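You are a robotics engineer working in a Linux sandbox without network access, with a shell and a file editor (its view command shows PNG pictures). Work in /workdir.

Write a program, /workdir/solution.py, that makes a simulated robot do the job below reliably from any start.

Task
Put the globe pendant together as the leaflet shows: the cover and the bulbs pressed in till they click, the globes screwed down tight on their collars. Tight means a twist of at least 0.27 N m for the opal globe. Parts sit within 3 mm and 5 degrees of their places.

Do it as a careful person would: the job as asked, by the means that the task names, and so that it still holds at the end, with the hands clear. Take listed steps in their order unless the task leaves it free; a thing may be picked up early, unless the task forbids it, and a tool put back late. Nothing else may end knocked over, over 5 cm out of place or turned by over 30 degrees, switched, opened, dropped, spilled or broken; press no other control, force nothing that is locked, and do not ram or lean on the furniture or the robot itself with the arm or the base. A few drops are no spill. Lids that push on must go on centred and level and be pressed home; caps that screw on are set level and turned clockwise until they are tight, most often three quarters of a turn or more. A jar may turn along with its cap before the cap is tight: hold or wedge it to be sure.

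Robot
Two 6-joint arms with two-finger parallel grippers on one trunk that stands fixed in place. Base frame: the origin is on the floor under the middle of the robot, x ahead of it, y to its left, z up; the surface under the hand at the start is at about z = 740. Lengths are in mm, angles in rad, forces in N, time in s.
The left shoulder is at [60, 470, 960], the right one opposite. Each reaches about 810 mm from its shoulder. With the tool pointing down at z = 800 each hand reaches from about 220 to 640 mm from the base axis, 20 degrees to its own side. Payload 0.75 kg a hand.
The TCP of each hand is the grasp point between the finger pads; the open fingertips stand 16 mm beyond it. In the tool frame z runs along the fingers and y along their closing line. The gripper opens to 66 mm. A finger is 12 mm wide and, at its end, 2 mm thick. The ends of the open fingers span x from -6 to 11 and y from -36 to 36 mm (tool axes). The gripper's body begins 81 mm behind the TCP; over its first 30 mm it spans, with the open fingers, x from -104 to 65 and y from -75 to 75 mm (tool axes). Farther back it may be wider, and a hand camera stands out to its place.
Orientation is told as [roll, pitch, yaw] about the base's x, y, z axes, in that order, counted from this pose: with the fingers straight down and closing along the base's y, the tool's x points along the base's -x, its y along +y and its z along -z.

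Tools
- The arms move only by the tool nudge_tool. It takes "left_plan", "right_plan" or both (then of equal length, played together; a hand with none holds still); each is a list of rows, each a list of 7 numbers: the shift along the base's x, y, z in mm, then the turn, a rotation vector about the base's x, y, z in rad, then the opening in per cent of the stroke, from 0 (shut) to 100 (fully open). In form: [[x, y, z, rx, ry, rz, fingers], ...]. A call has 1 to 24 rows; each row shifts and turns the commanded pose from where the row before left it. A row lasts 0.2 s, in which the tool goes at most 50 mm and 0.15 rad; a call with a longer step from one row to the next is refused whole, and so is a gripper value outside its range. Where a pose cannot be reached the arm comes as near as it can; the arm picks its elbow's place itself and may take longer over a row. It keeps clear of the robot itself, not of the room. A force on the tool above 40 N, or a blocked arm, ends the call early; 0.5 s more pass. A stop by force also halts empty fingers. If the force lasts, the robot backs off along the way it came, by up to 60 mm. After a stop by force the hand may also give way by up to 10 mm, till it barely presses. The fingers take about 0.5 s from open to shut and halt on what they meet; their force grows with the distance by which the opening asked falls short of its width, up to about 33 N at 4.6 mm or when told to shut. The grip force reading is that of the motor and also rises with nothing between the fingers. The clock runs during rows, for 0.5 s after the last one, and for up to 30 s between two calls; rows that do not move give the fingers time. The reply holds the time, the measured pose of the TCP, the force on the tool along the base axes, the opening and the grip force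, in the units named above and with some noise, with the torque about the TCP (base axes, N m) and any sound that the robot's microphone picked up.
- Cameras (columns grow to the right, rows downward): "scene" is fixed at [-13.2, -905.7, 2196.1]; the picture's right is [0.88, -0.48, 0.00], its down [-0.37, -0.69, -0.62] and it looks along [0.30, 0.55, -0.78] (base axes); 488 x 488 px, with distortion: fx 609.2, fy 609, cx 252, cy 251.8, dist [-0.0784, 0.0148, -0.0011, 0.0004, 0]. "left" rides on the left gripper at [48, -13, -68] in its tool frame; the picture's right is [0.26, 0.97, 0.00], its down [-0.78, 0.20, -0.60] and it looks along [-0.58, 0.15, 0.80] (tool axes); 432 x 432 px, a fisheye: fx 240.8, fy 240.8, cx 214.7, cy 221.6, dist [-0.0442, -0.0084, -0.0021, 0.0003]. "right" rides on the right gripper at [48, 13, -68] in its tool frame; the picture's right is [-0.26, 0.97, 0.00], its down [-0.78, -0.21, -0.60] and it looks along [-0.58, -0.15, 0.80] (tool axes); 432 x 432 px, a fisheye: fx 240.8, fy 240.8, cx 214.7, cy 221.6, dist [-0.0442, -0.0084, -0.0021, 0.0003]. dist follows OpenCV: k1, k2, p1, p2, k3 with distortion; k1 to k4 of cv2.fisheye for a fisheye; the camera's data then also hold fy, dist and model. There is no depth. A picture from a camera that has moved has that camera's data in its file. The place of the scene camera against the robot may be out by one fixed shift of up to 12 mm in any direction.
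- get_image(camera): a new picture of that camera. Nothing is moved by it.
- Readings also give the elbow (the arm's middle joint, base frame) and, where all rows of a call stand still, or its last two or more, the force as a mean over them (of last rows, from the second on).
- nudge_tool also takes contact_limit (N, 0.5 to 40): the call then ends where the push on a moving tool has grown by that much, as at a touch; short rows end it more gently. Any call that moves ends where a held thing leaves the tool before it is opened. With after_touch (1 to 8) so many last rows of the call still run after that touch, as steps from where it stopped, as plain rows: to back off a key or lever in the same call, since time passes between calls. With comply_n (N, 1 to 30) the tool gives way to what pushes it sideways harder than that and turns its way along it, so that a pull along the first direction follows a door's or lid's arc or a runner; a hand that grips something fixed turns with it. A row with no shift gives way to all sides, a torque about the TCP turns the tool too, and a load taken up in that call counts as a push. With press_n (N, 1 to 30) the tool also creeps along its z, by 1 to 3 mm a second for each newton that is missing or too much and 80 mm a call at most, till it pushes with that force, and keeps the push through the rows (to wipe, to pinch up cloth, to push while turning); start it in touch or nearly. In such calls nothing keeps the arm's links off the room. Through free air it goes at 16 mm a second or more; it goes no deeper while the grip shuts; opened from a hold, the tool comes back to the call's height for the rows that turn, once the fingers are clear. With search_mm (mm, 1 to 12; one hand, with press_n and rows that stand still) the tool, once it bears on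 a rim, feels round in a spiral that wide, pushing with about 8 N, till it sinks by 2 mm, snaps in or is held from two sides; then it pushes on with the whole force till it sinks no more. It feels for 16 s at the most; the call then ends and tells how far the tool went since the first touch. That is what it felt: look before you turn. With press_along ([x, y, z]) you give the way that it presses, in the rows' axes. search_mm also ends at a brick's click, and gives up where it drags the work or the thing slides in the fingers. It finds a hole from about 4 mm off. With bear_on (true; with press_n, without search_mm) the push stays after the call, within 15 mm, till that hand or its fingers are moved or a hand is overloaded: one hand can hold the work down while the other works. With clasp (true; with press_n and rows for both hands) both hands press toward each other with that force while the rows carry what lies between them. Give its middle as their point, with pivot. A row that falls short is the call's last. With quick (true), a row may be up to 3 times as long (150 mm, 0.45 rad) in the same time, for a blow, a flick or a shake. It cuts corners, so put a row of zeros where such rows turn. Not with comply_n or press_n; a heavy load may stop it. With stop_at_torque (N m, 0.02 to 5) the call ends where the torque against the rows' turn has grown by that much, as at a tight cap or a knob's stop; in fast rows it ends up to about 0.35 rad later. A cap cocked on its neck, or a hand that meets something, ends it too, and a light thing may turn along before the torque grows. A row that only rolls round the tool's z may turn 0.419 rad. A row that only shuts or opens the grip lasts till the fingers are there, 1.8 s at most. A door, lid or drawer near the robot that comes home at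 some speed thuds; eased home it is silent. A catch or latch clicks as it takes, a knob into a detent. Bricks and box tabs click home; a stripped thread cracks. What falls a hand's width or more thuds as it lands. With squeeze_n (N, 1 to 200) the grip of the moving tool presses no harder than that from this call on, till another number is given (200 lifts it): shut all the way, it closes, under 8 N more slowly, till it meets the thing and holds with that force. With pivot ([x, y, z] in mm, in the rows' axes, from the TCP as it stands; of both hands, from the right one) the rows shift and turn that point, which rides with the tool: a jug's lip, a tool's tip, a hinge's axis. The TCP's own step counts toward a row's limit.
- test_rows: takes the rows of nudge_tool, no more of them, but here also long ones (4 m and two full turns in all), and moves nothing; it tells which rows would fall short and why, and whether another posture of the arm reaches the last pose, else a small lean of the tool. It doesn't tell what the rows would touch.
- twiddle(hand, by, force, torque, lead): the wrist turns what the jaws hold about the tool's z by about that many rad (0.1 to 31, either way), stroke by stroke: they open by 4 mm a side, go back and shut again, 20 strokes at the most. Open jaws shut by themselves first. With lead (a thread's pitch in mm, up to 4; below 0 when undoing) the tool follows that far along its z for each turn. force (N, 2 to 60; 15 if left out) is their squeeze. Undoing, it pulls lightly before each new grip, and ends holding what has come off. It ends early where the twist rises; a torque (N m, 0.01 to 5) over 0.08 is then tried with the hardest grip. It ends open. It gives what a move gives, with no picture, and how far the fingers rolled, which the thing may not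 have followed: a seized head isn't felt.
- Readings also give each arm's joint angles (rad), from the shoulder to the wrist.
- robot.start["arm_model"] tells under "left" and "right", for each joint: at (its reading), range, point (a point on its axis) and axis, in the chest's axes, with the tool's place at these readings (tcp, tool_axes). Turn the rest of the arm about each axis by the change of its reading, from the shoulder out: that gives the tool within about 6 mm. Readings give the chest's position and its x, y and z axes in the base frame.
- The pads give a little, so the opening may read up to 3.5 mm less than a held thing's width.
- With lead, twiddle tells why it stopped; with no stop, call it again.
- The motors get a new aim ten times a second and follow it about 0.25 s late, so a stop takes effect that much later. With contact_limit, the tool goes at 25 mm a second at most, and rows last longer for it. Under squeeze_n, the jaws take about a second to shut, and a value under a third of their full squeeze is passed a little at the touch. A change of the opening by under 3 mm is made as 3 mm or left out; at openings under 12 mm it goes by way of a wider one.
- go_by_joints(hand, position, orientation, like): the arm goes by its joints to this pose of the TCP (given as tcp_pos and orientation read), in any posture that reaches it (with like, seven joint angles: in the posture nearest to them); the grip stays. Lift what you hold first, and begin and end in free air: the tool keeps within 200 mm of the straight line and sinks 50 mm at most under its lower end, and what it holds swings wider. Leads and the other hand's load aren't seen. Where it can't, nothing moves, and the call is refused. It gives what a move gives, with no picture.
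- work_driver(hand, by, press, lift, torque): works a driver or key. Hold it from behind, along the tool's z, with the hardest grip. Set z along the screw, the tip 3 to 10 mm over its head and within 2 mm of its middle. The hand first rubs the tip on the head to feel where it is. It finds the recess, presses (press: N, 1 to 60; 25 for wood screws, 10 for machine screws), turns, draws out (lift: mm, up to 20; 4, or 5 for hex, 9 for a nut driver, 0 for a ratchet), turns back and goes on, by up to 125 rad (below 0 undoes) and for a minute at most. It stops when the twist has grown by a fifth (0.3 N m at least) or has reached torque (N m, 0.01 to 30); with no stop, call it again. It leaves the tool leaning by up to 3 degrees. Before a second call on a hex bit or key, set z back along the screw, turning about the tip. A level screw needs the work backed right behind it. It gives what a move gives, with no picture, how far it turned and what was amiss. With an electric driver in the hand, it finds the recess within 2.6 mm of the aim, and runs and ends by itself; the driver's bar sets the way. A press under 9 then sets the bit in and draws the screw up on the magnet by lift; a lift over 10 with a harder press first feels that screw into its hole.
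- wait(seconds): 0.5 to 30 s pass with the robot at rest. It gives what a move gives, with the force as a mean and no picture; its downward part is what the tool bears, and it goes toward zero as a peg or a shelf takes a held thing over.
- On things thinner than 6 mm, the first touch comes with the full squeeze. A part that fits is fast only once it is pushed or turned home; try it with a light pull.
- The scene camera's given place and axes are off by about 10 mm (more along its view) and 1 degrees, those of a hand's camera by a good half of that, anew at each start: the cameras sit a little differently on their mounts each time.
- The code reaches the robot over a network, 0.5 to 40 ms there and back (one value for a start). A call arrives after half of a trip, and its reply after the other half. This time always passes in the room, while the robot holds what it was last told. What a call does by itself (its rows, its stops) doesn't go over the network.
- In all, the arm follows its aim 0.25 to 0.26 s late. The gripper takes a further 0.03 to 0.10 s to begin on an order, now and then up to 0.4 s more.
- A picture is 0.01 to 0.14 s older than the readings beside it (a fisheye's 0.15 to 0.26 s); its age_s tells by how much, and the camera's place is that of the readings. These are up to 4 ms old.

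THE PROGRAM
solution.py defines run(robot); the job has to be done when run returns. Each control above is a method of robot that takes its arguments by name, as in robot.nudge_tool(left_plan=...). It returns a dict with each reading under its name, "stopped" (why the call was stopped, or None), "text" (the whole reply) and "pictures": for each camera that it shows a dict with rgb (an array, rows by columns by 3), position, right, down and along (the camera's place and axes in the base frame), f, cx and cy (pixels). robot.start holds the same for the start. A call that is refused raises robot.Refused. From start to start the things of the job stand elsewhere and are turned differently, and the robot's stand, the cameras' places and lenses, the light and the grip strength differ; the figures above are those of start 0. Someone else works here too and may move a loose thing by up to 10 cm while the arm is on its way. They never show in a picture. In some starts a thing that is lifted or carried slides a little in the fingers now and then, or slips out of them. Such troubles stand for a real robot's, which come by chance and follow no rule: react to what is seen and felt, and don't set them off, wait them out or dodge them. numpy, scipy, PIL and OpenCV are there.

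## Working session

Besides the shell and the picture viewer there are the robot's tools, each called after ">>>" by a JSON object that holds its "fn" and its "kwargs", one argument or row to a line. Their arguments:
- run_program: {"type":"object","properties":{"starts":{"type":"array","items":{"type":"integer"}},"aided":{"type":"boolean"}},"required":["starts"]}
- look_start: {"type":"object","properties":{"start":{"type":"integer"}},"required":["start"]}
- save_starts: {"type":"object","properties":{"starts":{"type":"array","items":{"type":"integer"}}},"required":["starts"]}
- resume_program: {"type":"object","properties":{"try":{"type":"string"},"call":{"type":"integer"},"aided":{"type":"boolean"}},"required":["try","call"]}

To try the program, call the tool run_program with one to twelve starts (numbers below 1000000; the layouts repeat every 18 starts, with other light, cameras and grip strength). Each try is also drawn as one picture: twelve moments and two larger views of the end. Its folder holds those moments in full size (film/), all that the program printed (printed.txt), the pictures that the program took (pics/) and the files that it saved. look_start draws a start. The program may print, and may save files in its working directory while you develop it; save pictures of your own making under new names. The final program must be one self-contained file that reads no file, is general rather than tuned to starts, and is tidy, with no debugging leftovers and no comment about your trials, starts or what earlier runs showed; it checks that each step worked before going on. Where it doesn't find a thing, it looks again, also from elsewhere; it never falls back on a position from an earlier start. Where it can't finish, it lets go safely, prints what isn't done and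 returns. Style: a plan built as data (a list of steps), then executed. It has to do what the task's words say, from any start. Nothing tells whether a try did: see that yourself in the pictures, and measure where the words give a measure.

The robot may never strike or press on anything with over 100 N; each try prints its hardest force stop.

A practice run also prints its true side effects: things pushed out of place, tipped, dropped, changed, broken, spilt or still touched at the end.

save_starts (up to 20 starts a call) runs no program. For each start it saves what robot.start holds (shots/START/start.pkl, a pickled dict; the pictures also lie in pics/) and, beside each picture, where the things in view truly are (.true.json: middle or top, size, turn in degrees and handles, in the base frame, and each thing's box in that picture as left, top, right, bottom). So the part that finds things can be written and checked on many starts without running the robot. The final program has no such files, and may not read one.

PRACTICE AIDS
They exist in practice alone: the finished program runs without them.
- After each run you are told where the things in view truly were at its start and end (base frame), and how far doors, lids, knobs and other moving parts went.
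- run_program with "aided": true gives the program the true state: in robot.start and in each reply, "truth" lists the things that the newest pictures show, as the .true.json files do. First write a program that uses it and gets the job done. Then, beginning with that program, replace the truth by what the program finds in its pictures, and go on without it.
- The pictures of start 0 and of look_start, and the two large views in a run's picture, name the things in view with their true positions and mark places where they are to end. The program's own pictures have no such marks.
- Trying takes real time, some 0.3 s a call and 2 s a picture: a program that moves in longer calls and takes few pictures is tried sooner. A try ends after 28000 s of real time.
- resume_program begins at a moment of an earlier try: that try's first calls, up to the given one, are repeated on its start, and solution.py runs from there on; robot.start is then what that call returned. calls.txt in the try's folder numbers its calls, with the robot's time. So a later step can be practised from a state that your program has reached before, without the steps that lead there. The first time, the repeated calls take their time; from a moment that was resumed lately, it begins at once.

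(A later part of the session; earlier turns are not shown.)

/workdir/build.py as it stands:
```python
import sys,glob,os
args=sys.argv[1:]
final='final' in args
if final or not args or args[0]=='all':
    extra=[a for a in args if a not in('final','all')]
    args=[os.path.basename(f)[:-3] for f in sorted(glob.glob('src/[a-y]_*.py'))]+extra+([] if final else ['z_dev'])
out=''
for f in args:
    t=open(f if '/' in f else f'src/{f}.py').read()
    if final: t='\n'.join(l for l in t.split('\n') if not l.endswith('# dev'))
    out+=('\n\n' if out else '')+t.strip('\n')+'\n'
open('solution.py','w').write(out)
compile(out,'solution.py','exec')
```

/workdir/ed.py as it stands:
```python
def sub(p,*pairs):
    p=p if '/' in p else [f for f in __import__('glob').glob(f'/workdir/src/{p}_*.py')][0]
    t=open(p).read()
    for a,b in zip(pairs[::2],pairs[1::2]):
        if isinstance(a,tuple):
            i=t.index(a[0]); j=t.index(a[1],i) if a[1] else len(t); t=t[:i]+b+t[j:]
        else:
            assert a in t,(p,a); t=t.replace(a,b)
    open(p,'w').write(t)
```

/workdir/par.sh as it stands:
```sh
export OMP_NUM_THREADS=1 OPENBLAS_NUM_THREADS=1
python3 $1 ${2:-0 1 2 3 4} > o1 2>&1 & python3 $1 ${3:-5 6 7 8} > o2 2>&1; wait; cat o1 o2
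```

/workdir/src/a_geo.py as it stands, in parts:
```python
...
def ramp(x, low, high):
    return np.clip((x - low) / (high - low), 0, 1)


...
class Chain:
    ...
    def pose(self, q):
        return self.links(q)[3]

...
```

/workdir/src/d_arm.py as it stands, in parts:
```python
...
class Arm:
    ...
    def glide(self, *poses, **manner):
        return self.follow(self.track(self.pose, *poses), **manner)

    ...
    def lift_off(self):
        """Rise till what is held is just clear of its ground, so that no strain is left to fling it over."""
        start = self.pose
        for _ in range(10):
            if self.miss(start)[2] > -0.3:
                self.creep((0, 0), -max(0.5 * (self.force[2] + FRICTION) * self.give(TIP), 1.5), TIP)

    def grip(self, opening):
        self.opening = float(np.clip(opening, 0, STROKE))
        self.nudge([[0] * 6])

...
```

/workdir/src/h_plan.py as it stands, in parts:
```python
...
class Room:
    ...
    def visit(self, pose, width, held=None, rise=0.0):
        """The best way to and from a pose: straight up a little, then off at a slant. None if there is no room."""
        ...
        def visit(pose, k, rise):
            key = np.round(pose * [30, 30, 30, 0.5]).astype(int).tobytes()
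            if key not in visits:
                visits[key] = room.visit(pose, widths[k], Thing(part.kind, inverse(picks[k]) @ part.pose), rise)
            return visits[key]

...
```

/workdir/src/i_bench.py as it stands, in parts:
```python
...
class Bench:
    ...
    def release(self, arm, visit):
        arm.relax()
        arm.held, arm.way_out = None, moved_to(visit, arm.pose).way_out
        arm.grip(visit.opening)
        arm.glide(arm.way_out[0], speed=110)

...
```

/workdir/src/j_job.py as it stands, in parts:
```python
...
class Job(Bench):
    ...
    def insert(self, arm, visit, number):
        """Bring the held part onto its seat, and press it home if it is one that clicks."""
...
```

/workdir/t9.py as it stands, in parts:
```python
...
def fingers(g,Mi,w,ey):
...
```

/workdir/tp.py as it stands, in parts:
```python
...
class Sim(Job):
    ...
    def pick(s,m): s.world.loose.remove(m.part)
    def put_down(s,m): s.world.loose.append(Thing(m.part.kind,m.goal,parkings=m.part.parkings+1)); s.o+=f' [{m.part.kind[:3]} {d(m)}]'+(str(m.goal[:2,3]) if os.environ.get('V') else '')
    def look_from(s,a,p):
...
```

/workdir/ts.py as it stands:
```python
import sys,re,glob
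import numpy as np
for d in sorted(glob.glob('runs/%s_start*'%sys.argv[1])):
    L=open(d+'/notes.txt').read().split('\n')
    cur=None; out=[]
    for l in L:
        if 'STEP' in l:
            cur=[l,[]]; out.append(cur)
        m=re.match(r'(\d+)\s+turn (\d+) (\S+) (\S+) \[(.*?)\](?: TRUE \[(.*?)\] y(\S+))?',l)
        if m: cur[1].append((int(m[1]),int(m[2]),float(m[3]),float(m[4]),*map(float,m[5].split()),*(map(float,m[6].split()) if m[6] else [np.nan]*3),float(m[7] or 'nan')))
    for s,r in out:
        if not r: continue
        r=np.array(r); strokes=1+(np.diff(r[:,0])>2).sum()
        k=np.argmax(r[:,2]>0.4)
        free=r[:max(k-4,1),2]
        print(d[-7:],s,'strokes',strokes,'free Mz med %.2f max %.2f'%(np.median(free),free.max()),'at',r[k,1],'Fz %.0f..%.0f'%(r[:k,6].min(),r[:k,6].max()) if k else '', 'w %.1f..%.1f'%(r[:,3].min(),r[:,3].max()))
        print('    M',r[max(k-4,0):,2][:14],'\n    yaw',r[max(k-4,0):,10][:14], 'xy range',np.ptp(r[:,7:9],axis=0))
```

>>> {"fn": "run_program", "kwargs": {
  "starts": [2,3,14,15],
  "aided": true
}}

```text
start 2: the program ran to its end; ended at 473 s after 369 calls; force stops 0; side effects: none; picture: runs/021_start2/film.png
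truly, at the start (base frame, mm): pendant canopy middle [562.0, 60.0, 803.0], turned -103.0 degrees; brass collar middle [377.0, -81.0, 744.0], turned 108.0 degrees; brass collar middle [343.0, 192.0, 744.0], turned -68.0 degrees; brass collar middle [331.0, 117.0, 744.0], turned -58.0 degrees; brass collar middle [348.0, 314.0, 744.0], turned -101.0 degrees; terminal cover middle [254.0, -151.0, 750.0], turned 40.0 degrees; capsule bulb middle [409.0, -389.0, 761.0], turned 45.0 degrees; opal globe middle [408.0, 93.0, 772.0], turned -38.0 degrees; capsule bulb middle [570.0, -330.0, 761.0], turned -33.0 degrees; opal globe middle [580.0, 427.0, 786.0], turned -123.0 degrees; capsule bulb middle [413.0, -14.0, 761.0], turned 19.0 degrees; opal globe middle [492.0, 329.0, 772.0], turned -105.0 degrees; capsule bulb middle [419.0, -193.0, 761.0], turned 98.0 degrees; opal globe middle [482.0, 483.0, 772.0], turned 21.0 degrees; bulb holder middle [490.0, -270.0, 750.0], turned -90.0 degrees
truly, at the end (base frame, mm): pendant canopy middle [562.0, 60.0, 803.0], turned -103.0 degrees; brass collar middle [377.0, -81.0, 744.0], turned 108.0 degrees; brass collar middle [343.0, 192.0, 744.0], turned -68.0 degrees; brass collar middle [331.0, 117.0, 744.0], turned -58.0 degrees; terminal cover middle [254.0, -151.0, 750.0], turned 40.0 degrees; capsule bulb middle [229.0, -41.0, 761.0], turned 85.0 degrees; opal globe middle [408.0, 93.0, 772.0], turned -38.0 degrees; capsule bulb middle [328.0, -268.0, 761.0], turned 78.0 degrees; opal globe middle [580.0, 427.0, 786.0], turned -123.0 degrees; capsule bulb middle [398.0, -1.0, 748.0], turned 69.0 degrees; opal globe middle [492.0, 329.0, 772.0], turned -105.0 degrees; capsule bulb middle [289.0, 7.0, 748.0], turned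 81.0 degrees; bulb holder middle [490.0, -270.0, 750.0], turned -90.0 degrees; leaflet middle [814.0, -36.0, 873.0], turned -91.0 degrees
112 REL v0 weak41 lean10 w17.1 [-0.6  0.5  0.2] t1 t0 t16 TRUE [-21.1   7.5 -13.6] y81 t91
115 FELL? things round a bulb have moved
164 REL v1 weak75 lean-10 w17.8 [-0.2  0.5 -0.1] t2 t0 t0 TRUE [ 0.1  0.5 -1.1] y85 t0
167 FELL? things round a bulb have moved
212 FELL? the free place is no longer free
225 REL v2 weak84 lean-6 w17.8 [ 2.7 -1.1 -0.1] t1 t0 t0 TRUE [-2.1  2.3 -0.9] y78 t0
296 REL v3 weak32 lean10 w17.8 [-0.1  0.1 -0.4] t1 t0 t0 TRUE [-0.6  3.9 -1.2] y69 t0
330 REL v0 weak27 lean16 w17.1 [ 3.1 -2.5  0.9] t2 t0 t0 TRUE [-0.2  2.8  0.7] y69 t0
367 REL v1 weak27 lean9 w17.1 [-0.3  0.1 -0.3] t3 t7 t91 TRUE [ 21.8  -5.  -13. ] y69 t91
370 FELL? things round a bulb have moved
real 535 s, cpu 44 s, 369 calls, 69 pics (90 s)

start 3: the program ran to its end; ended at 695 s after 596 calls; force stops 0; side effects: none; picture: runs/021_start3/film.png
truly, at the start (base frame, mm): pendant canopy middle [549.0, 115.0, 803.0], turned 88.0 degrees; brass collar middle [449.0, 250.0, 744.0], turned -177.0 degrees; brass collar middle [282.0, 46.0, 744.0], turned 130.0 degrees; brass collar middle [386.0, 112.0, 744.0], turned 154.0 degrees; brass collar middle [434.0, 26.0, 744.0], turned 30.0 degrees; terminal cover middle [341.0, -82.0, 750.0], turned 64.0 degrees; capsule bulb middle [628.0, -104.0, 761.0], turned -35.0 degrees; opal globe middle [417.0, 423.0, 786.0], turned 38.0 degrees; capsule bulb middle [430.0, -303.0, 761.0], turned -117.0 degrees; opal globe middle [488.0, 538.0, 772.0], turned 91.0 degrees; capsule bulb middle [365.0, 45.0, 761.0], turned 36.0 degrees; opal globe middle [340.0, 239.0, 772.0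], turned 63.0 degrees; capsule bulb middle [468.0, -345.0, 761.0], turned 88.0 degrees; opal globe middle [616.0, 522.0, 772.0], turned -24.0 degrees; bulb holder middle [384.0, -241.0, 750.0], turned -81.0 degrees; globe holder middle [495.0, 410.0, 752.0], turned -90.0 degrees
truly, at the end (base frame, mm): pendant canopy middle [549.0, 115.0, 803.0], turned 88.0 degrees; brass collar middle [449.0, 250.0, 744.0], turned -177.0 degrees; brass collar middle [282.0, 46.0, 744.0], turned 130.0 degrees; brass collar middle [386.0, 112.0, 744.0], turned 154.0 degrees; brass collar middle [434.0, 26.0, 744.0], turned 30.0 degrees; terminal cover middle [341.0, -82.0, 750.0], turned 64.0 degrees; capsule bulb middle [195.0, 88.0, 748.0], turned 85.0 degrees; opal globe middle [417.0, 423.0, 786.0], turned 38.0 degrees; capsule bulb middle [322.0, -415.0, 761.0], turned -98.0 degrees; opal globe middle [488.0, 538.0, 772.0], turned 91.0 degrees; capsule bulb middle [254.0, -44.0, 748.0], turned 85.0 degrees; capsule bulb middle [331.0, 18.0, 748.0], turned 81.0 degrees; opal globe middle [616.0, 522.0, 772.0], turned -24.0 degrees; bulb holder middle [384.0, -241.0, 750.0], turned -81.0 degrees; globe holder middle [495.0, 410.0, 752.0], turned -90.0 degrees
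124 REL v0 weak5 lean10 w17.0 [ 0.2 -1.6 -0.1] t1 t0 t67 TRUE [ 24.2  -3.6 -12.3] y85 t91
127 FELL? things round a bulb have moved
182 REL v1 weak61 lean-0 w17.0 [-0.2  0.1 -0.1] t2 t0 t0 TRUE [-0.7 -5.9  1.2] y88 t0
222 REL v2 weak38 lean10 w17.8 [ 1.9 -1.1  0.1] t2 t0 t0 TRUE [-1.8 -2.8  0.4] y88 t0
259 REL v3 weak68 lean4 w17.8 [ 0.7 -1.1  0.1] t2 t0 t0 TRUE [-1.9 -2.3  0.2] y99 t0
294 REL v0 weak38 lean16 w17.0 [ 0.4 -2.3  1.6] t1 t2 t2 TRUE [-0.3 -4.2  0.7] y89 t2
333 REL v1 weak58 lean15 w17.0 [ 0.2 -0.1 -0.2] t2 t0 t0 TRUE [-1.7 -3.4 -0.1] y89 t0
369 REL v2 weak69 lean17 w18.1 [ 2.7 -2.3  1.8] t7 t0 t0 TRUE [-1.  -3.8  0.3] y99 t0
406 REL v3 weak49 lean4 w18.1 [-0.5  0.6 -2.6] t3 t5 t18 TRUE [-15.7   2.5 -13.7] y81 t91
409 FELL? things round a bulb have moved
450 FELL? the free place is no longer free
462 REL v0 weak56 lean-0 w17.8 [ 0.6 -0.6  0.3] t1 t0 t0 TRUE [-6.6 -4.7  1.2] y-98 t0
534 REL v1 weak17 lean30 w17.8 [ 0.1 -0.6 -0.1] t2 t0 t0 TRUE [-0.3 -4.2  2. ] y84 t0
573 REL v2 weak17 lean20 w17.8 [1.  2.2 0.4] t1 t80 t91 TRUE [-15.3  -3.4 -11.8] y85 t91
595 FELL? the fingers did not take the bulb
real 758 s, cpu 43 s, 596 calls, 100 pics (128 s)

start 14: the program ran to its end; ended at 651 s after 596 calls; force stops 0; side effects: none; picture: runs/021_start14/film.png
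truly, at the start (base frame, mm): pendant canopy middle [610.0, -114.0, 803.0], turned -86.0 degrees; brass collar middle [388.0, -54.0, 744.0], turned 123.0 degrees; brass collar middle [319.0, 198.0, 744.0], turned 113.0 degrees; brass collar middle [507.0, -105.0, 744.0], turned -89.0 degrees; brass collar middle [463.0, -21.0, 744.0], turned 79.0 degrees; terminal cover middle [591.0, -389.0, 750.0], turned -59.0 degrees; capsule bulb middle [532.0, -421.0, 761.0], turned -162.0 degrees; opal globe middle [638.0, 320.0, 772.0], turned -79.0 degrees; capsule bulb middle [359.0, -111.0, 761.0], turned -105.0 degrees; opal globe middle [413.0, 290.0, 786.0], turned -66.0 degrees; capsule bulb middle [474.0, -518.0, 761.0], turned 118.0 degrees; opal globe middle [530.0, 227.0, 786.0], turned -42.0 degrees; capsule bulb middle [469.0, -349.0, 761.0], turned -127.0 degrees; opal globe middle [353.0, 35.0, 772.0], turned 63.0 degrees; bulb holder middle [423.0, -259.0, 750.0], turned -71.0 degrees; globe holder middle [457.0, 273.0, 752.0], turned -89.0 degrees
truly, at the end (base frame, mm): pendant canopy middle [610.0, -114.0, 803.0], turned -86.0 degrees; brass collar middle [388.0, -54.0, 744.0], turned 123.0 degrees; brass collar middle [507.0, -105.0, 744.0], turned -89.0 degrees; brass collar middle [463.0, -21.0, 744.0], turned 79.0 degrees; terminal cover middle [591.0, -389.0, 750.0], turned -59.0 degrees; capsule bulb middle [532.0, -421.0, 761.0], turned -162.0 degrees; opal globe middle [638.0, 320.0, 772.0], turned -79.0 degrees; capsule bulb middle [359.0, -111.0, 761.0], turned -105.0 degrees; opal globe middle [413.0, 290.0, 786.0], turned -66.0 degrees; capsule bulb middle [474.0, -518.0, 761.0], turned 118.0 degrees; opal globe middle [530.0, 227.0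, 786.0], turned -42.0 degrees; capsule bulb middle [252.0, -24.0, 761.0], turned -94.0 degrees; opal globe middle [353.0, 35.0, 772.0], turned 63.0 degrees; bulb holder middle [423.0, -259.0, 750.0], turned -71.0 degrees; globe holder middle [457.0, 273.0, 752.0], turned -89.0 degrees
114 REL v0 weak57 lean10 w17.8 [ 0.2 -0.6 -0.1] t0 t1 t0 TRUE [-2.8 -1.   1.8] y-88 t0
156 REL v1 weak73 lean20 w18.0 [ 0.2 -0.1 -0.2] t2 t0 t0 TRUE [-3.3  0.9 -1.9] y-88 t0
190 REL v2 weak52 lean11 w17.8 [ 0.3 -1.  -0.2] t0 t0 t0 TRUE [-3.7  2.8  0.9] y-89 t0
229 REL v3 weak71 lean15 w17.8 [ 0.4 -0.  -0.2] t2 t0 t0 TRUE [-4.   1.8  0. ] y-89 t0
263 REL v0 weak69 lean17 w17.8 [-0.3 -0.3  0.2] t1 t0 t0 TRUE [-3.1  1.4  0.5] y-89 t0
298 REL v1 weak88 lean-1 w18.0 [ 0.6 -1.7 -0.2] t2 t0 t0 TRUE [-3.4  2.3  0.8] y-79 t0
334 REL v2 weak89 lean10 w17.8 [ 0.3 -0.1  0. ] t1 t0 t0 TRUE [-4.   1.   0.7] y-80 t0
374 REL v3 weak73 lean10 w17.8 [-0.1 -0.3  0. ] t2 t0 t0 TRUE [-3.4  2.   0.7] y-80 t0
408 REL v0 weak76 lean6 w17.2 [ 0.2 -0.1 -0.1] t1 t0 t0 TRUE [-2.9  0.9  0.6] y-81 t0
447 REL v1 weak74 lean-0 w18.0 [ 0.1 -0.  -0.1] t2 t0 t0 TRUE [-3.3  1.7  0.8] y-81 t0
485 REL v2 weak86 lean6 w17.8 [0.2 0.1 0. ] t1 t0 t0 TRUE [-3.6  1.   1. ] y-81 t0
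529 REL v3 weak65 lean0 w17.8 [ 1.6 -0.5 -0.2] t1 t0 t0 TRUE [-4.8  1.4 -0.8] y-94 t0
real 720 s, cpu 41 s, 596 calls, 98 pics (119 s)

start 15: the program ran to its end; ended at 675 s after 585 calls; force stops 0; side effects: none; picture: runs/021_start15/film.png
truly, at the start (base frame, mm): pendant canopy middle [608.0, -117.0, 803.0], turned -85.0 degrees; brass collar middle [398.0, 228.0, 744.0], turned -67.0 degrees; brass collar middle [484.0, -131.0, 744.0], turned 121.0 degrees; brass collar middle [370.0, -170.0, 744.0], turned 104.0 degrees; brass collar middle [690.0, -466.0, 744.0], turned -40.0 degrees; terminal cover middle [347.0, -297.0, 750.0], turned -91.0 degrees; capsule bulb middle [462.0, -434.0, 761.0], turned -63.0 degrees; opal globe middle [562.0, 462.0, 768.0], turned 169.0 degrees; capsule bulb middle [369.0, -208.0, 761.0], turned 65.0 degrees; opal globe middle [670.0, 352.0, 772.0], turned 173.0 degrees; capsule bulb middle [673.0, -430.0, 761.0], turned 91.0 degrees; opal globe middle [725.0, 221.0, 772.0], turned -169.0 degrees; capsule bulb middle [433.0, -185.0, 761.0], turned -124.0 degrees; opal globe middle [420.0, 133.0, 772.0], turned 108.0 degrees; bulb holder middle [590.0, -420.0, 750.0], turned -90.0 degrees; globe holder middle [595.0, 210.0, 752.0], turned -90.0 degrees
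truly, at the end (base frame, mm): pendant canopy middle [608.0, -117.0, 803.0], turned -85.0 degrees; brass collar middle [398.0, 228.0, 744.0], turned -67.0 degrees; brass collar middle [484.0, -131.0, 744.0], turned 121.0 degrees; brass collar middle [370.0, -170.0, 744.0], turned 104.0 degrees; brass collar middle [690.0, -466.0, 744.0], turned -40.0 degrees; terminal cover middle [347.0, -297.0, 750.0], turned -91.0 degrees; opal globe middle [562.0, 462.0, 768.0], turned 169.0 degrees; capsule bulb middle [330.0, 2.0, 761.0], turned 97.0 degrees; opal globe middle [670.0, 352.0, 772.0], turned 173.0 degrees; capsule bulb middle [673.0, -430.0, 761.0], turned 91.0 degrees; opal globe middle [725.0, 221.0, 772.0], turned -169.0 degrees; capsule bulb middle [433.0, -185.0, 761.0], turned -124.0 degrees; opal globe middle [420.0, 133.0, 772.0], turned 108.0 degrees; bulb holder middle [590.0, -420.0, 750.0], turned -90.0 degrees; leaflet middle [794.0, -181.0, 873.0], turned -90.0 degrees; globe holder middle [595.0, 210.0, 752.0], turned -90.0 degrees
113 REL v0 weak6 lean0 w17.2 [0.1 0.1 0.1] t1 t0 t0 TRUE [ 1.1 -0.7  0.4] y95 t0
156 REL v1 weak84 lean15 w17.2 [ 0.2 -0.8 -0.3] t2 t1 t0 TRUE [ 0.4  0.9 -0.2] y94 t0
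192 REL v2 weak72 lean6 w17.8 [ 0.5 -0.7 -0. ] t1 t0 t0 TRUE [0.9 1.  0.5] y104 t0
229 REL v3 weak62 lean15 w17.9 [ 0.8 -0.8  0.6] t2 t0 t0 TRUE [0.8 0.9 0.3] y94 t0
261 REL v0 weak23 lean10 w17.2 [-0.3  0.2 -0. ] t1 t0 t0 TRUE [ 2.4 -0.1  0.1] y95 t0
295 REL v1 weak53 lean9 w17.0 [-0.1 -0.1  0. ] t1 t0 t0 TRUE [1.2 0.5 0.1] y95 t0
330 REL v2 weak73 lean10 w17.9 [ 0.7 -1.1 -0. ] t1 t2 t2 TRUE [-0.2  2.1  0.2] y106 t2
366 REL v3 weak73 lean5 w17.9 [ 0.7 -1.3  0.1] t1 t0 t0 TRUE [0.1 2.4 0.3] y107 t0
401 REL v0 weak63 lean15 w17.2 [ 1.8 -1.2  0.6] t1 t0 t0 TRUE [0.9 0.3 0.1] y97 t0
438 REL v1 weak66 lean-0 w17.2 [ 0.6  0.5 -2.4] t2 t0 t0 TRUE [ 1.2  1.5 -0. ] y108 t0
474 REL v2 weak64 lean16 w17.9 [-0.1  0.   0.2] t1 t2 t2 TRUE [2.3 0.8 0.4] y97 t2
510 REL v3 weak44 lean5 w17.9 [-0.  -0.5  0.2] t2 t0 t0 TRUE [ 0.7  1.7 -0.1] y97 t0
real 738 s, cpu 50 s, 585 calls, 100 pics (126 s)
```

```bash
cd /workdir && cat > /tmp/e.py <<'EOF'
import sys; sys.path.insert(0,'/workdir')
from ed import sub
sub('d',('    def lift_off','    def grip('),'')
sub('i','''        if part.kind == "bulb":
            arm.lift_off()
''','',
'''    def release(self, arm, visit):
''','''    def release(self, arm, visit):
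        """Let go, at first only so far that the part can settle between the fingers."""
''',
'''        arm.grip(visit.opening)
        arm.glide(arm.way_out[0], speed=110)

    def put''','''        arm.grip(arm.width + 4.5)
        arm.grip(visit.opening)
        arm.glide(arm.way_out[0], speed=110)

    def put''')
sub('h','''        ease = costs + awk''','''        if part.kind == "bulb" and not fitting:  # on its flat base it topples unless the pads face the flat sides
            costs = costs + 8 * ramp(np.abs(picks[:, :, 1] @ part.pose[:, 1]), 0.93, 0.75)
        ease = costs + awk''')
EOF
python3 /tmp/e.py; sed -i "s|s.o+=f' \[{m.part.kind\[:3\]} {d(m)}\]'|s.o+=f' [{m.part.kind[:3]} {d(m)}]'+('w%.0f'%(np.arcsin(min(1,abs(m.pick.pose[:,1]@m.part.pose[:,1])))/DEG) if m.part.kind=='bulb' else '')|" tp.py; sh par.sh tp.py "0 1 2 3 5 7 8 9 11 18 19 20 21 22" "23 24 25 26 27 28 29 30 32 33 34 35" | sed 's/ [lr]-\?[0-9]*\/[0-3],[0-3]\]/]/g'; python3 build.py all
```

```text
0: | [cov r45/4,1] l50/4,3 PULL PULL |.... |. [bul]w72... |.(280).(280) [glo].(136) [glo].(144) t18
1: | [cov] [bul]w83 [glo] [bul]w77 PULL [cov]. PULL [glo l55/6,1] |.... |.... |.(280).(280).(128).(128) t11
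2: | [cov]. |.... |... [bul]w77. |.(144).(144).(88).(128) t7
3: | [cov]. |.... |.. [bul]w25.. |.(280).(112).(168).(88) t8
5: |. [col] [bul]w74 PULL PULL |... [glo]. |.... |.(280).(280).(280) [glo].(128) t24
7: | [cov] [bul]w75 [glo]. [col] |.... |.... |.(280).(168).(152).(112) t9
8: |. |.. [bul]w77. [bul]w85. |... [bul]w36. |.(160).(280).(104).(152) t43
9: | [glo] PULL [col] PULL [cov]. |.... |. [bul]w73... |.(144).(280).(144).(280) t20
11: | [cov]. |.... |... [bul]w80. |.(88).(280).(96).(160) t9
18: | [cov r45/4,1]. PULL PULL |.... |.... |.(280).(280) [glo].(136) [glo].(144) t17
19: | [cov] [bul]w83 [glo] [bul]w77 PULL [cov]. PULL [glo l55/5,1] |.... |.... |.(280).(200).(128).(120) t10
20: | [cov]. |.... |... [bul]w77. |.(144).(144).(88).(128) t7
21: | [cov]. |.... |.. [bul]w25.. |.(280).(104).(168).(88) t9
22: | [cov]. |... [glo]. |.... |.(144).(128) [glo].(128).(64) t18
23: |. [col] [bul]w74 PULL PULL |... [glo]. |.... |.(280).(280).(280) [glo].(120) t24
24: | [cov]. |.... |... [bul]w0. |.(144).(104) [glo].(112) [glo l-5/2,5] [glo].(56) t27
25: | [cov] [bul]w75 [glo]. [col l40/4,1] |.... |.... |.(280).(168).(152).(112) t9
26: |. |.. [bul]w77. [bul]w85. |... [bul]w85. |.(152).(280).(104).(152) t42
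27: | [col] [glo] PULL PULL [cov] l50/5,4 |.... |. [bul]w73... |.(136).(280).(144).(280) t19
28: | [cov]. [col] [glo] [glo] PULL PULL |.... |.... |.(280).(280).(280).(128) t14
29: | [cov]. |.... |... [bul]w80. |.(88).(280).(96).(160) t9
30: | [cov]. |... [glo]. |.... |.(168).(104).(104).(80) t13
32: | [cov]. |.... |.... |.(136).(64) [glo].(120).(64) t12
33: | [cov]. |.... |.... |.(136).(72) [glo].(120) [glo].(64) t14
34: | [glo] [col] PULL PULL [cov] [glo]. |.... |.... |.(280).(280).(168).(168) t23
35: |. |.... |.... | [glo].(280).(168).(160).(112) t12
```

>>> {"fn": "run_program", "kwargs": {
  "starts": [22,19,23,30,33,34],
  "aided": true
}}

```text
start 22: the program ran to its end; ended at 2599 s after 1972 calls; force stops 0; side effects: none; picture: runs/022_start22/film.png
truly, at the start (base frame, mm): pendant canopy middle [577.0, -59.0, 803.0], turned -80.0 degrees; brass collar middle [276.0, 64.0, 744.0], turned 144.0 degrees; brass collar middle [304.0, -156.0, 744.0], turned 99.0 degrees; brass collar middle [447.0, -11.0, 744.0], turned 157.0 degrees; brass collar middle [284.0, -303.0, 744.0], turned -86.0 degrees; terminal cover middle [575.0, -316.0, 750.0], turned 150.0 degrees; capsule bulb middle [541.0, -410.0, 761.0], turned -158.0 degrees; opal globe middle [401.0, -20.0, 772.0], turned -119.0 degrees; capsule bulb middle [389.0, -408.0, 761.0], turned 89.0 degrees; opal globe middle [545.0, 376.0, 772.0], turned -96.0 degrees; capsule bulb middle [467.0, -182.0, 761.0], turned -28.0 degrees; opal globe middle [628.0, 243.0, 772.0], turned 150.0 degrees; capsule bulb middle [433.0, -464.0, 761.0], turned -114.0 degrees; opal globe middle [363.0, 250.0, 772.0], turned 87.0 degrees; bulb holder middle [460.0, -368.0, 750.0], turned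 -99.0 degrees; globe holder middle [495.0, 260.0, 752.0], turned -90.0 degrees
truly, at the end (base frame, mm): pendant canopy middle [566.0, -55.0, 803.0], turned -78.0 degrees; brass collar middle [535.0, 92.0, 819.0], turned -145.0 degrees; brass collar middle [580.0, -113.0, 854.0], turned 10.0 degrees; brass collar middle [554.0, 4.0, 854.0], turned 106.0 degrees; brass collar middle [598.0, -201.0, 819.0], turned 126.0 degrees; terminal cover middle [566.0, -55.0, 766.0], turned 102.0 degrees; opal globe middle [598.0, -202.0, 856.0], turned 58.0 degrees; opal globe middle [534.0, 92.0, 856.0], turned -8.0 degrees; opal globe middle [579.0, -114.0, 891.0], turned -14.0 degrees; opal globe middle [554.0, 4.0, 891.0], turned -161.0 degrees; bulb holder middle [460.0, -368.0, 750.0], turned -99.0 degrees; globe holder middle [495.0, 260.0, 752.0], turned -90.0 degrees
While trying to press the cover on: things round a cover have moved.
While trying to set collar 4 on: the left arm was stopped in row 5 (left hand): the held thing left the tool; the commanded pose is now the measured one.
While trying to press bulb 3 in: things round a bulb have moved.
The pendant is put together.
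real 6262 s, cpu 467 s, 1972 calls, 249 pics (340 s)

start 19: the program ran to its end; ended at 2211 s after 1635 calls; force stops 0; side effects: none; picture: runs/022_start19/film.png
truly, at the start (base frame, mm): pendant canopy middle [570.0, 0.0, 803.0], turned -90.0 degrees; brass collar middle [689.0, 129.0, 744.0], turned -162.0 degrees; brass collar middle [433.0, -174.0, 744.0], turned 29.0 degrees; brass collar middle [367.0, 269.0, 744.0], turned 164.0 degrees; brass collar middle [319.0, -210.0, 744.0], turned -85.0 degrees; terminal cover middle [448.0, 23.0, 750.0], turned -155.0 degrees; capsule bulb middle [625.0, -412.0, 761.0], turned -51.0 degrees; opal globe middle [687.0, 352.0, 772.0], turned -133.0 degrees; capsule bulb middle [356.0, -225.0, 761.0], turned -138.0 degrees; opal globe middle [555.0, 452.0, 772.0], turned 45.0 degrees; capsule bulb middle [675.0, -132.0, 761.0], turned 104.0 degrees; opal globe middle [344.0, 86.0, 768.0], turned 30.0 degrees; capsule bulb middle [387.0, -85.0, 761.0], turned 127.0 degrees; opal globe middle [671.0, 35.0, 772.0], turned 110.0 degrees; globe holder middle [558.0, 294.0, 752.0], turned -89.0 degrees; bulb holder middle [540.0, -320.0, 750.0], turned -90.0 degrees
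truly, at the end (base frame, mm): pendant canopy middle [510.0, 3.0, 803.0], turned -90.0 degrees; brass collar middle [510.0, 63.0, 854.0], turned -143.0 degrees; brass collar middle [510.0, -57.0, 854.0], turned 78.0 degrees; brass collar middle [510.0, 153.0, 819.0], turned 83.0 degrees; brass collar middle [510.0, -148.0, 819.0], turned 177.0 degrees; terminal cover middle [510.0, 3.0, 766.0], turned -91.0 degrees; opal globe middle [510.0, -57.0, 891.0], turned 133.0 degrees; opal globe middle [511.0, 153.0, 856.0], turned -53.0 degrees; opal globe middle [510.0, 63.0, 891.0], turned -71.0 degrees; opal globe middle [510.0, -147.0, 856.0], turned 98.0 degrees; bulb holder middle [540.0, -320.0, 750.0], turned -90.0 degrees; globe holder middle [558.0, 294.0, 752.0], turned -89.0 degrees
While trying to set globe 2 on: things round a globe have moved.
The pendant is put together.
real 5591 s, cpu 390 s, 1635 calls, 197 pics (292 s)

start 23: the program ran to its end; ended at 2462 s after 1849 calls; force stops 0; side effects: none; picture: runs/022_start23/film.png
truly, at the start (base frame, mm): pendant canopy middle [520.0, -50.0, 803.0], turned -90.0 degrees; brass collar middle [351.0, -103.0, 744.0], turned -120.0 degrees; brass collar middle [625.0, -26.0, 744.0], turned 71.0 degrees; brass collar middle [327.0, 114.0, 744.0], turned -16.0 degrees; brass collar middle [407.0, 22.0, 744.0], turned 177.0 degrees; terminal cover middle [614.0, -296.0, 750.0], turned -56.0 degrees; capsule bulb middle [375.0, -250.0, 761.0], turned -141.0 degrees; opal globe middle [516.0, 400.0, 772.0], turned -76.0 degrees; capsule bulb middle [427.0, 58.0, 761.0], turned -76.0 degrees; opal globe middle [636.0, 302.0, 772.0], turned -142.0 degrees; capsule bulb middle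 [379.0, -216.0, 761.0], turned -72.0 degrees; opal globe middle [329.0, 69.0, 772.0], turned 7.0 degrees; capsule bulb middle [425.0, -352.0, 761.0], turned -98.0 degrees; opal globe middle [648.0, -210.0, 768.0], turned -35.0 degrees; globe holder middle [495.0, 260.0, 752.0], turned -90.0 degrees; bulb holder middle [460.0, -352.0, 750.0], turned -69.0 degrees
truly, at the end (base frame, mm): pendant canopy middle [469.0, -46.0, 803.0], turned -90.0 degrees; brass collar middle [469.0, -196.0, 819.0], turned -140.0 degrees; brass collar middle [469.0, -106.0, 854.0], turned -178.0 degrees; brass collar middle [469.0, 15.0, 854.0], turned 44.0 degrees; brass collar middle [468.0, 105.0, 819.0], turned -143.0 degrees; terminal cover middle [469.0, -46.0, 766.0], turned -89.0 degrees; opal globe middle [468.0, 104.0, 856.0], turned -80.0 degrees; opal globe middle [469.0, -106.0, 891.0], turned -134.0 degrees; opal globe middle [470.0, -196.0, 856.0], turned -56.0 degrees; opal globe middle [468.0, 14.0, 891.0], turned 153.0 degrees; bulb holder middle [460.0, -352.0, 750.0], turned -69.0 degrees; globe holder middle [495.0, 260.0, 752.0], turned -90.0 degrees
While trying to bring the other parts within reach: things round a bulb have moved.
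The pendant is put together.
real 5925 s, cpu 430 s, 1849 calls, 225 pics (322 s)

start 30: the simulator could not run this start; take another

start 33: the simulator could not run this start; take another

start 34: the program ran to its end; ended at 1988 s after 1474 calls; force stops 0; side effects: none; picture: runs/022_start34/film.png
truly, at the start (base frame, mm): pendant canopy middle [501.0, 12.0, 803.0], turned -93.0 degrees; brass collar middle [398.0, 72.0, 744.0], turned -31.0 degrees; brass collar middle [295.0, 47.0, 744.0], turned -48.0 degrees; brass collar middle [319.0, -144.0, 744.0], turned 53.0 degrees; brass collar middle [299.0, 194.0, 744.0], turned 93.0 degrees; terminal cover middle [604.0, -15.0, 750.0], turned 62.0 degrees; capsule bulb middle [577.0, -289.0, 761.0], turned 115.0 degrees; opal globe middle [621.0, 454.0, 772.0], turned -10.0 degrees; capsule bulb middle [601.0, -188.0, 761.0], turned 24.0 degrees; opal globe middle [340.0, 323.0, 772.0], turned -98.0 degrees; capsule bulb middle [541.0, -260.0, 761.0], turned 45.0 degrees; opal globe middle [623.0, 83.0, 772.0], turned 28.0 degrees; capsule bulb middle [438.0, -427.0, 761.0], turned 175.0 degrees; opal globe middle [640.0, 290.0, 772.0], turned -17.0 degrees; bulb holder middle [490.0, -320.0, 750.0], turned -90.0 degrees; globe holder middle [519.0, 323.0, 752.0], turned -86.0 degrees
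truly, at the end (base frame, mm): pendant canopy middle [437.0, 4.0, 803.0], turned -95.0 degrees; brass collar middle [425.0, -146.0, 819.0], turned -65.0 degrees; brass collar middle [441.0, 64.0, 854.0], turned -40.0 degrees; brass collar middle [432.0, -56.0, 854.0], turned 101.0 degrees; brass collar middle [449.0, 154.0, 819.0], turned 173.0 degrees; terminal cover middle [437.0, 4.0, 766.0], turned -95.0 degrees; opal globe middle [449.0, 154.0, 856.0], turned -64.0 degrees; opal globe middle [442.0, 64.0, 891.0], turned 10.0 degrees; opal globe middle [424.0, -145.0, 856.0], turned 161.0 degrees; opal globe middle [432.0, -56.0, 891.0], turned -46.0 degrees; bulb holder middle [490.0, -320.0, 750.0], turned -90.0 degrees; globe holder middle [519.0, 323.0, 752.0], turned -86.0 degrees
The pendant is put together.
real 5034 s, cpu 433 s, 1474 calls, 170 pics (239 s)
```

```bash
cd /workdir; ls runs/022_start30 runs/022_start33; free -m; df -h . | tail -1; for r in 022_22 022_19 022_23; do grep -v "^    " runs/${r/_/_start}/notes.txt | grep -B3 SETBACK | grep -v lower | sed 's/array//g; s/  */ /g' | cut -c1-140; echo; done;  python3 ts.py 022 | cut -c1-110 | grep -v " M \["| paste - - | sed 's/STEP screw globe//; s/  */ /g'
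```

```text
runs/022_start30:
pics
printed.txt
solution.py

runs/022_start33:
pics
printed.txt
solution.py
               total        used        free      shared  buff/cache   available
Mem:            3984         373        3485          13         361        3611
Swap:              0           0           0
/dev/vda        252G  7.2G   74G   9% /
64 PICK right cover [ 576.6 -312.3 750. ] cost 9.16 lean -0->0 open 62.00
67 spot cover [ 0. -0. -0.6] 0.71 1.00 1.00
71 spot cover [ 1.7 -0.2 0. ] 0.00 1.00 0.00
71 SETBACK things round a cover have moved
--
414 gripped 38.90 [-1.7 0.2 1.4] TRUE [ 2. -3.5 -0.3] y161 t0
419 held [-1. -0.1 0.5] [ 0.1 -0.3 -0. ] 0.86 65 69 w 38.90 
420 SETBACK the left arm was stopped in row 5 (left hand): the held thing left the tool; the commanded pose is now the measured one
--
721 CHECK bulb 1 [-0.1 0.1 2. ] tilt 0.57 0.37 0.78 TRUE [ 0.4 -3.8 0.6] y-79 t0
721 STEP press bulb 3 in
727 spot bulb [-0. 2.6 0. ] 0.17 0.80 0.28
727 SETBACK things round a bulb have moved

891 STEP set globe 2 on
896 spot globe [-0.3 -0.4 -0.8] 0.71 1.00 1.00
900 spot globe [-2.2 -2.7 -0.3] 0.05 1.00 0.07
900 SETBACK things round a globe have moved

194 spot bulb [ 0.9 -1.3 0. ] 0.11 0.80 0.17
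194 SETBACK things round a bulb have moved

start19 765 1 tight strokes 3 free Mz med 0.06 max 0.11 at 745.0 Fz 6..19 w 54.8..58.1	 yaw [132. 118. 106. 100. 98.] xy range [1.4 1. ]
start19 1021 2 tight strokes 3 free Mz med 0.04 max 0.11 at 738.0 Fz 8..20 w 55.5..57.7	 yaw [ -6. -20. -34. -47. -53.] xy range [1. 1.]
start19 1230 3 tight strokes 6 free Mz med 0.13 max 0.22 at 736.0 Fz -4..9 w 56.6..58.8	 yaw [-175. 170. 156. 142. 132.] xy range [5.1 2.4]
start19 1481 4 tight strokes 6 free Mz med 0.16 max 0.25 at 735.0 Fz -2..8 w 56.6..58.5	 yaw [-15. -29. -43. -57. -71.] xy range [1.9 2. ]
start22 992 1 tight strokes 6 free Mz med 0.10 max 0.18 at 749.0 Fz -2..14 w 55.9..58.8	 yaw [110. 95. 81. 67. 57.] xy range [1.3 0.6]
start22 1227 2 tight strokes 6 free Mz med 0.14 max 0.24 at 735.0 Fz -2..14 w 55.1..58.1	 yaw [49. 36. 22. 9. -5. -8.] xy range [2.1 1.1]
start22 1489 3 tight strokes 7 free Mz med 0.15 max 0.24 at 728.0 Fz 2..10 w 57.0..57.4	 yaw [ 28. 13. 0. -8. -14.] xy range [0.3 0.3]
start22 1735 4 tight strokes 10 free Mz med 0.12 max 0.19 at 748.0 Fz -3..10 w 57.0..58.8	 yaw [-105. -119. -129. -142. -155. -161.] xy range [1.4 1.4]
start23 968 1 tight strokes 3 free Mz med 0.06 max 0.17 at 737.0 Fz -6..11 w 55.7..58.5	 yaw [ -5. -20. -34. -47. -53. -53. -57.] xy range [1. 0.1]
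start23 1155 2 tight strokes 4 free Mz med 0.08 max 0.14 at 762.0 Fz -0..18 w 53.5..58.5	 yaw [-47. -61. -72. -74. -79.] xy range [1. 0.5]
start23 1378 3 tight strokes 3 free Mz med 0.06 max 0.11 at 741.0 Fz 1..16 w 56.2..58.4	 yaw [-102. -116. -129. -132. -132. -134.] xy range [1. 1.]
start23 1677 4 tight strokes 6 free Mz med 0.13 max 0.20 at 747.0 Fz 2..14 w 56.5..58.7	 yaw [-159. -173. 173. 160. 153. 153. 153.] xy range [1.5 0.6]Traceback (most recent call last):
  File "/workdir/ts.py", line 4, in <module>
    L=open(d+'/notes.txt').read().split('\n')
      ~~~~^^^^^^^^^^^^^^^^
FileNotFoundError: [Errno 2] No such file or directory: 'runs/022_start30/notes.txt'
```

```bash
cd /workdir && for s in 30 33; do cat runs/022_start$s/printed.txt | tail -3; ls runs/022_start$s/pics | wc -l; ls -la --time-style=full-iso runs/022_start$s/pics | tail -1; done; ls -la --time-style=full-iso runs/022_start22/pics | sed -n '4p;$p';  cat ts.py; for r in 19 22 23 34; do grep -v "^    " runs/022_start$r/notes.txt | grep "turn \|STROKES\|CHECK globe" | grep -B4 "CHECK" | grep turn | awk '{printf "%s:%s/%s ",$3,$4,$(NF-1)} NR%4==0{print ""}'; done; grep -h CHECK runs/02[02]_*/notes.txt | sed 's/\[ */[/g; s/ *\]/]/g' | awk '{print $3,$10}' | sort -k1,1 -k2,2n | awk '{a[$1]=a[$1]" "$2} END{for(k in a) print k a[k]}'
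```

```text
While trying to set collar 4 on: no collar was found.
While trying to set collar 4 on: no collar was found.
376
-rw-r--r-- 1 agent agent 273449 1970-01-01 00:00:00.000000000 +0000 979_right.png
While trying to set globe 1 on: things round a globe have moved.
352
-rw-r--r-- 1 agent agent 284003 1970-01-01 00:00:00.000000000 +0000 999_left.png
-rw-r--r-- 1 agent agent    272 1970-01-01 00:00:00.000000000 +0000 000_left.json
-rw-r--r-- 1 agent agent 195764 1970-01-01 00:00:00.000000000 +0000 998_right.png
import sys,re,glob
import numpy as np
for d in sorted(glob.glob('runs/%s_start*'%sys.argv[1])):
    L=open(d+'/notes.txt').read().split('\n')
    cur=None; out=[]
    for l in L:
        if 'STEP' in l:
            cur=[l,[]]; out.append(cur)
        m=re.match(r'(\d+)\s+turn (\d+) (\S+) (\S+) \[(.*?)\](?: TRUE \[(.*?)\] y(\S+))?',l)
        if m: cur[1].append((int(m[1]),int(m[2]),float(m[3]),float(m[4]),*map(float,m[5].split()),*(map(float,m[6].split()) if m[6] else [np.nan]*3),float(m[7] or 'nan')))
    for s,r in out:
        if not r: continue
        r=np.array(r); strokes=1+(np.diff(r[:,0])>2).sum()
        k=np.argmax(r[:,2]>0.4)
        free=r[:max(k-4,1),2]
        print(d[-7:],s,'strokes',strokes,'free Mz med %.2f max %.2f'%(np.median(free),free.max()),'at',r[k,1],'Fz %.0f..%.0f'%(r[:k,6].min(),r[:k,6].max()) if k else '', 'w %.1f..%.1f'%(r[:,3].min(),r[:,3].max()))
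        print('    M',r[max(k-4,0):,2][:14],'\n    yaw',r[max(k-4,0):,10][:14], 'xy range',np.ptp(r[:,7:9],axis=0))
714:0.06/y118 728:0.17/y106 740:0.39/y100 745:0.62/y98 
699:0.03/y-20 713:0.02/y-34 727:0.20/y-47 738:0.61/y-53 
696:0.07/y170 710:0.04/y156 724:0.25/y142 736:0.87/y132 
694:0.21/y-29 708:0.14/y-43 722:0.23/y-57 735:0.80/y-71 
708:0.12/y95 722:0.08/y81 736:0.18/y67 749:0.74/y57 
707:0.19/y22 721:0.18/y9 735:0.51/y-5 739:0.71/y-8 
698:0.15/y13 712:0.23/y0 720:0.38/y-8 728:0.70/y-14 
720:0.14/y-129 734:0.15/y-142 748:0.43/y-155 753:0.64/y-161 
726:0.19/y-47 737:0.43/y-53 741:0.29/y-53 749:0.77/y-57 
728:0.05/y-61 742:0.37/y-72 748:-0.01/y-74 762:0.85/y-79 
728:0.29/y-129 736:0.39/y-132 741:0.41/y-132 745:0.62/y-134 
738:0.32/y160 747:0.60/y153 751:0.38/y153 759:0.70/y153 
728:0.29/y170 737:0.47/y165 741:0.35/y165 747:0.70/y163 
728:0.37/y-57 734:0.44/y-60 738:0.41/y-60 742:0.64/y-62 
746:0.08/y-13 760:0.05/y-26 774:0.26/y-40 783:0.63/y-46 
700:0.09/y44 714:0.09/y30 728:0.26/y17 737:0.70/y11 
bulb 0.36 0.37 0.38 0.42 0.42 0.44 0.45 0.45 0.46 0.48 0.48 0.48 0.49 0.49 0.50 0.50 0.50 0.51 0.53 0.53 0.55 0.55 0.56 0.56 0.56 0.56 0.56 0.58 0.58 0.58 0.58 0.59 0.60 0.60 0.63 0.65 0.65 0.67 0.68 0.82
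globe 0.35 0.72 0.77 0.77 0.78 0.78 0.79 0.79 0.79 0.79 0.79 0.80 0.80 0.81 0.81 0.83 0.85 0.85 0.87 0.88 0.88 0.89 0.93 0.93 0.95 0.95 0.95 0.95 0.95 0.97 0.97 0.98 0.98 0.98 0.98 0.98 0.98 0.98 0.98 0.98 0.98 0.98 0.98 0.98 1.00 1.00 1.00 1.00 1.00 1.00 1.00 1.00 1.00 1.00 1.00 1.00 1.00 1.00 1.00 1.00 1.00 1.00 1.00 1.00 1.00 1.00 1.00 1.00 1.00 1.00 1.00 1.00 1.00 1.00 1.00 1.00 1.00 1.00 1.00
cover 0.34 0.56 0.57 0.60 0.60 0.61 0.65 0.70 0.71 0.73 0.74 0.91
collar 0.68 0.71 0.72 0.72 0.72 0.74 0.76 0.78 0.78 0.80 0.80 0.80 0.80 0.81 0.81 0.81 0.81 0.81 0.81 0.81 0.81 0.83 0.83 0.83 0.83 0.84 0.84 0.84 0.84 0.84 0.85 0.86 0.88 0.88 0.88 0.89 0.91 0.92 0.92 0.98
```

```bash
cd /workdir && ls && wc -l src/* && cat build.py ed.py
```

```text
build.py
cal.pkl
ed.py
exp
fr.py
lib.py
mont.py
mounts.pkl
o1
o2
obs.pkl
par.sh
pics
runs
shots
solution.py
src
src_bak1
src_bak2
src_bak3
src_old
start0
t.py
t0.py
t1.py
t10.py
t11.py
t12.py
t2.py
t3.py
t4.py
t5.py
t6.py
t7.py
t8.py
t9.py
ta.py
tb.py
tc.py
th.py
th2.py
th3.py
th4.py
ti.py
tj.py
tk.py
tm.py
tmem.py
tn.sh
tn2.sh
tp.py
tq.py
trace.py
trace2.py
truth.pkl
ts.py
tt.py
v
   177 src/a_geo.py
   254 src/b_things.py
   156 src/c_view.py
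   188 src/d_arm.py
   129 src/e_find.py
   211 src/f_world.py
    70 src/g_close.py
   301 src/h_plan.py
   210 src/i_bench.py
   372 src/j_job.py
    68 src/z_dev.py
  2136 total
import sys,glob,os
args=sys.argv[1:]
final='final' in args
if final or not args or args[0]=='all':
    extra=[a for a in args if a not in('final','all')]
    args=[os.path.basename(f)[:-3] for f in sorted(glob.glob('src/[a-y]_*.py'))]+extra+([] if final else ['z_dev'])
out=''
for f in args:
    t=open(f if '/' in f else f'src/{f}.py').read()
    if final: t='\n'.join(l for l in t.split('\n') if not l.endswith('# dev'))
    out+=('\n\n' if out else '')+t.strip('\n')+'\n'
open('solution.py','w').write(out)
compile(out,'solution.py','exec')
def sub(p,*pairs):
    p=p if '/' in p else [f for f in __import__('glob').glob(f'/workdir/src/{p}_*.py')][0]
    t=open(p).read()
    for a,b in zip(pairs[::2],pairs[1::2]):
        if isinstance(a,tuple):
            i=t.index(a[0]); j=t.index(a[1],i) if a[1] else len(t); t=t[:i]+b+t[j:]
        else:
            assert a in t,(p,a); t=t.replace(a,b)
    open(p,'w').write(t)
```

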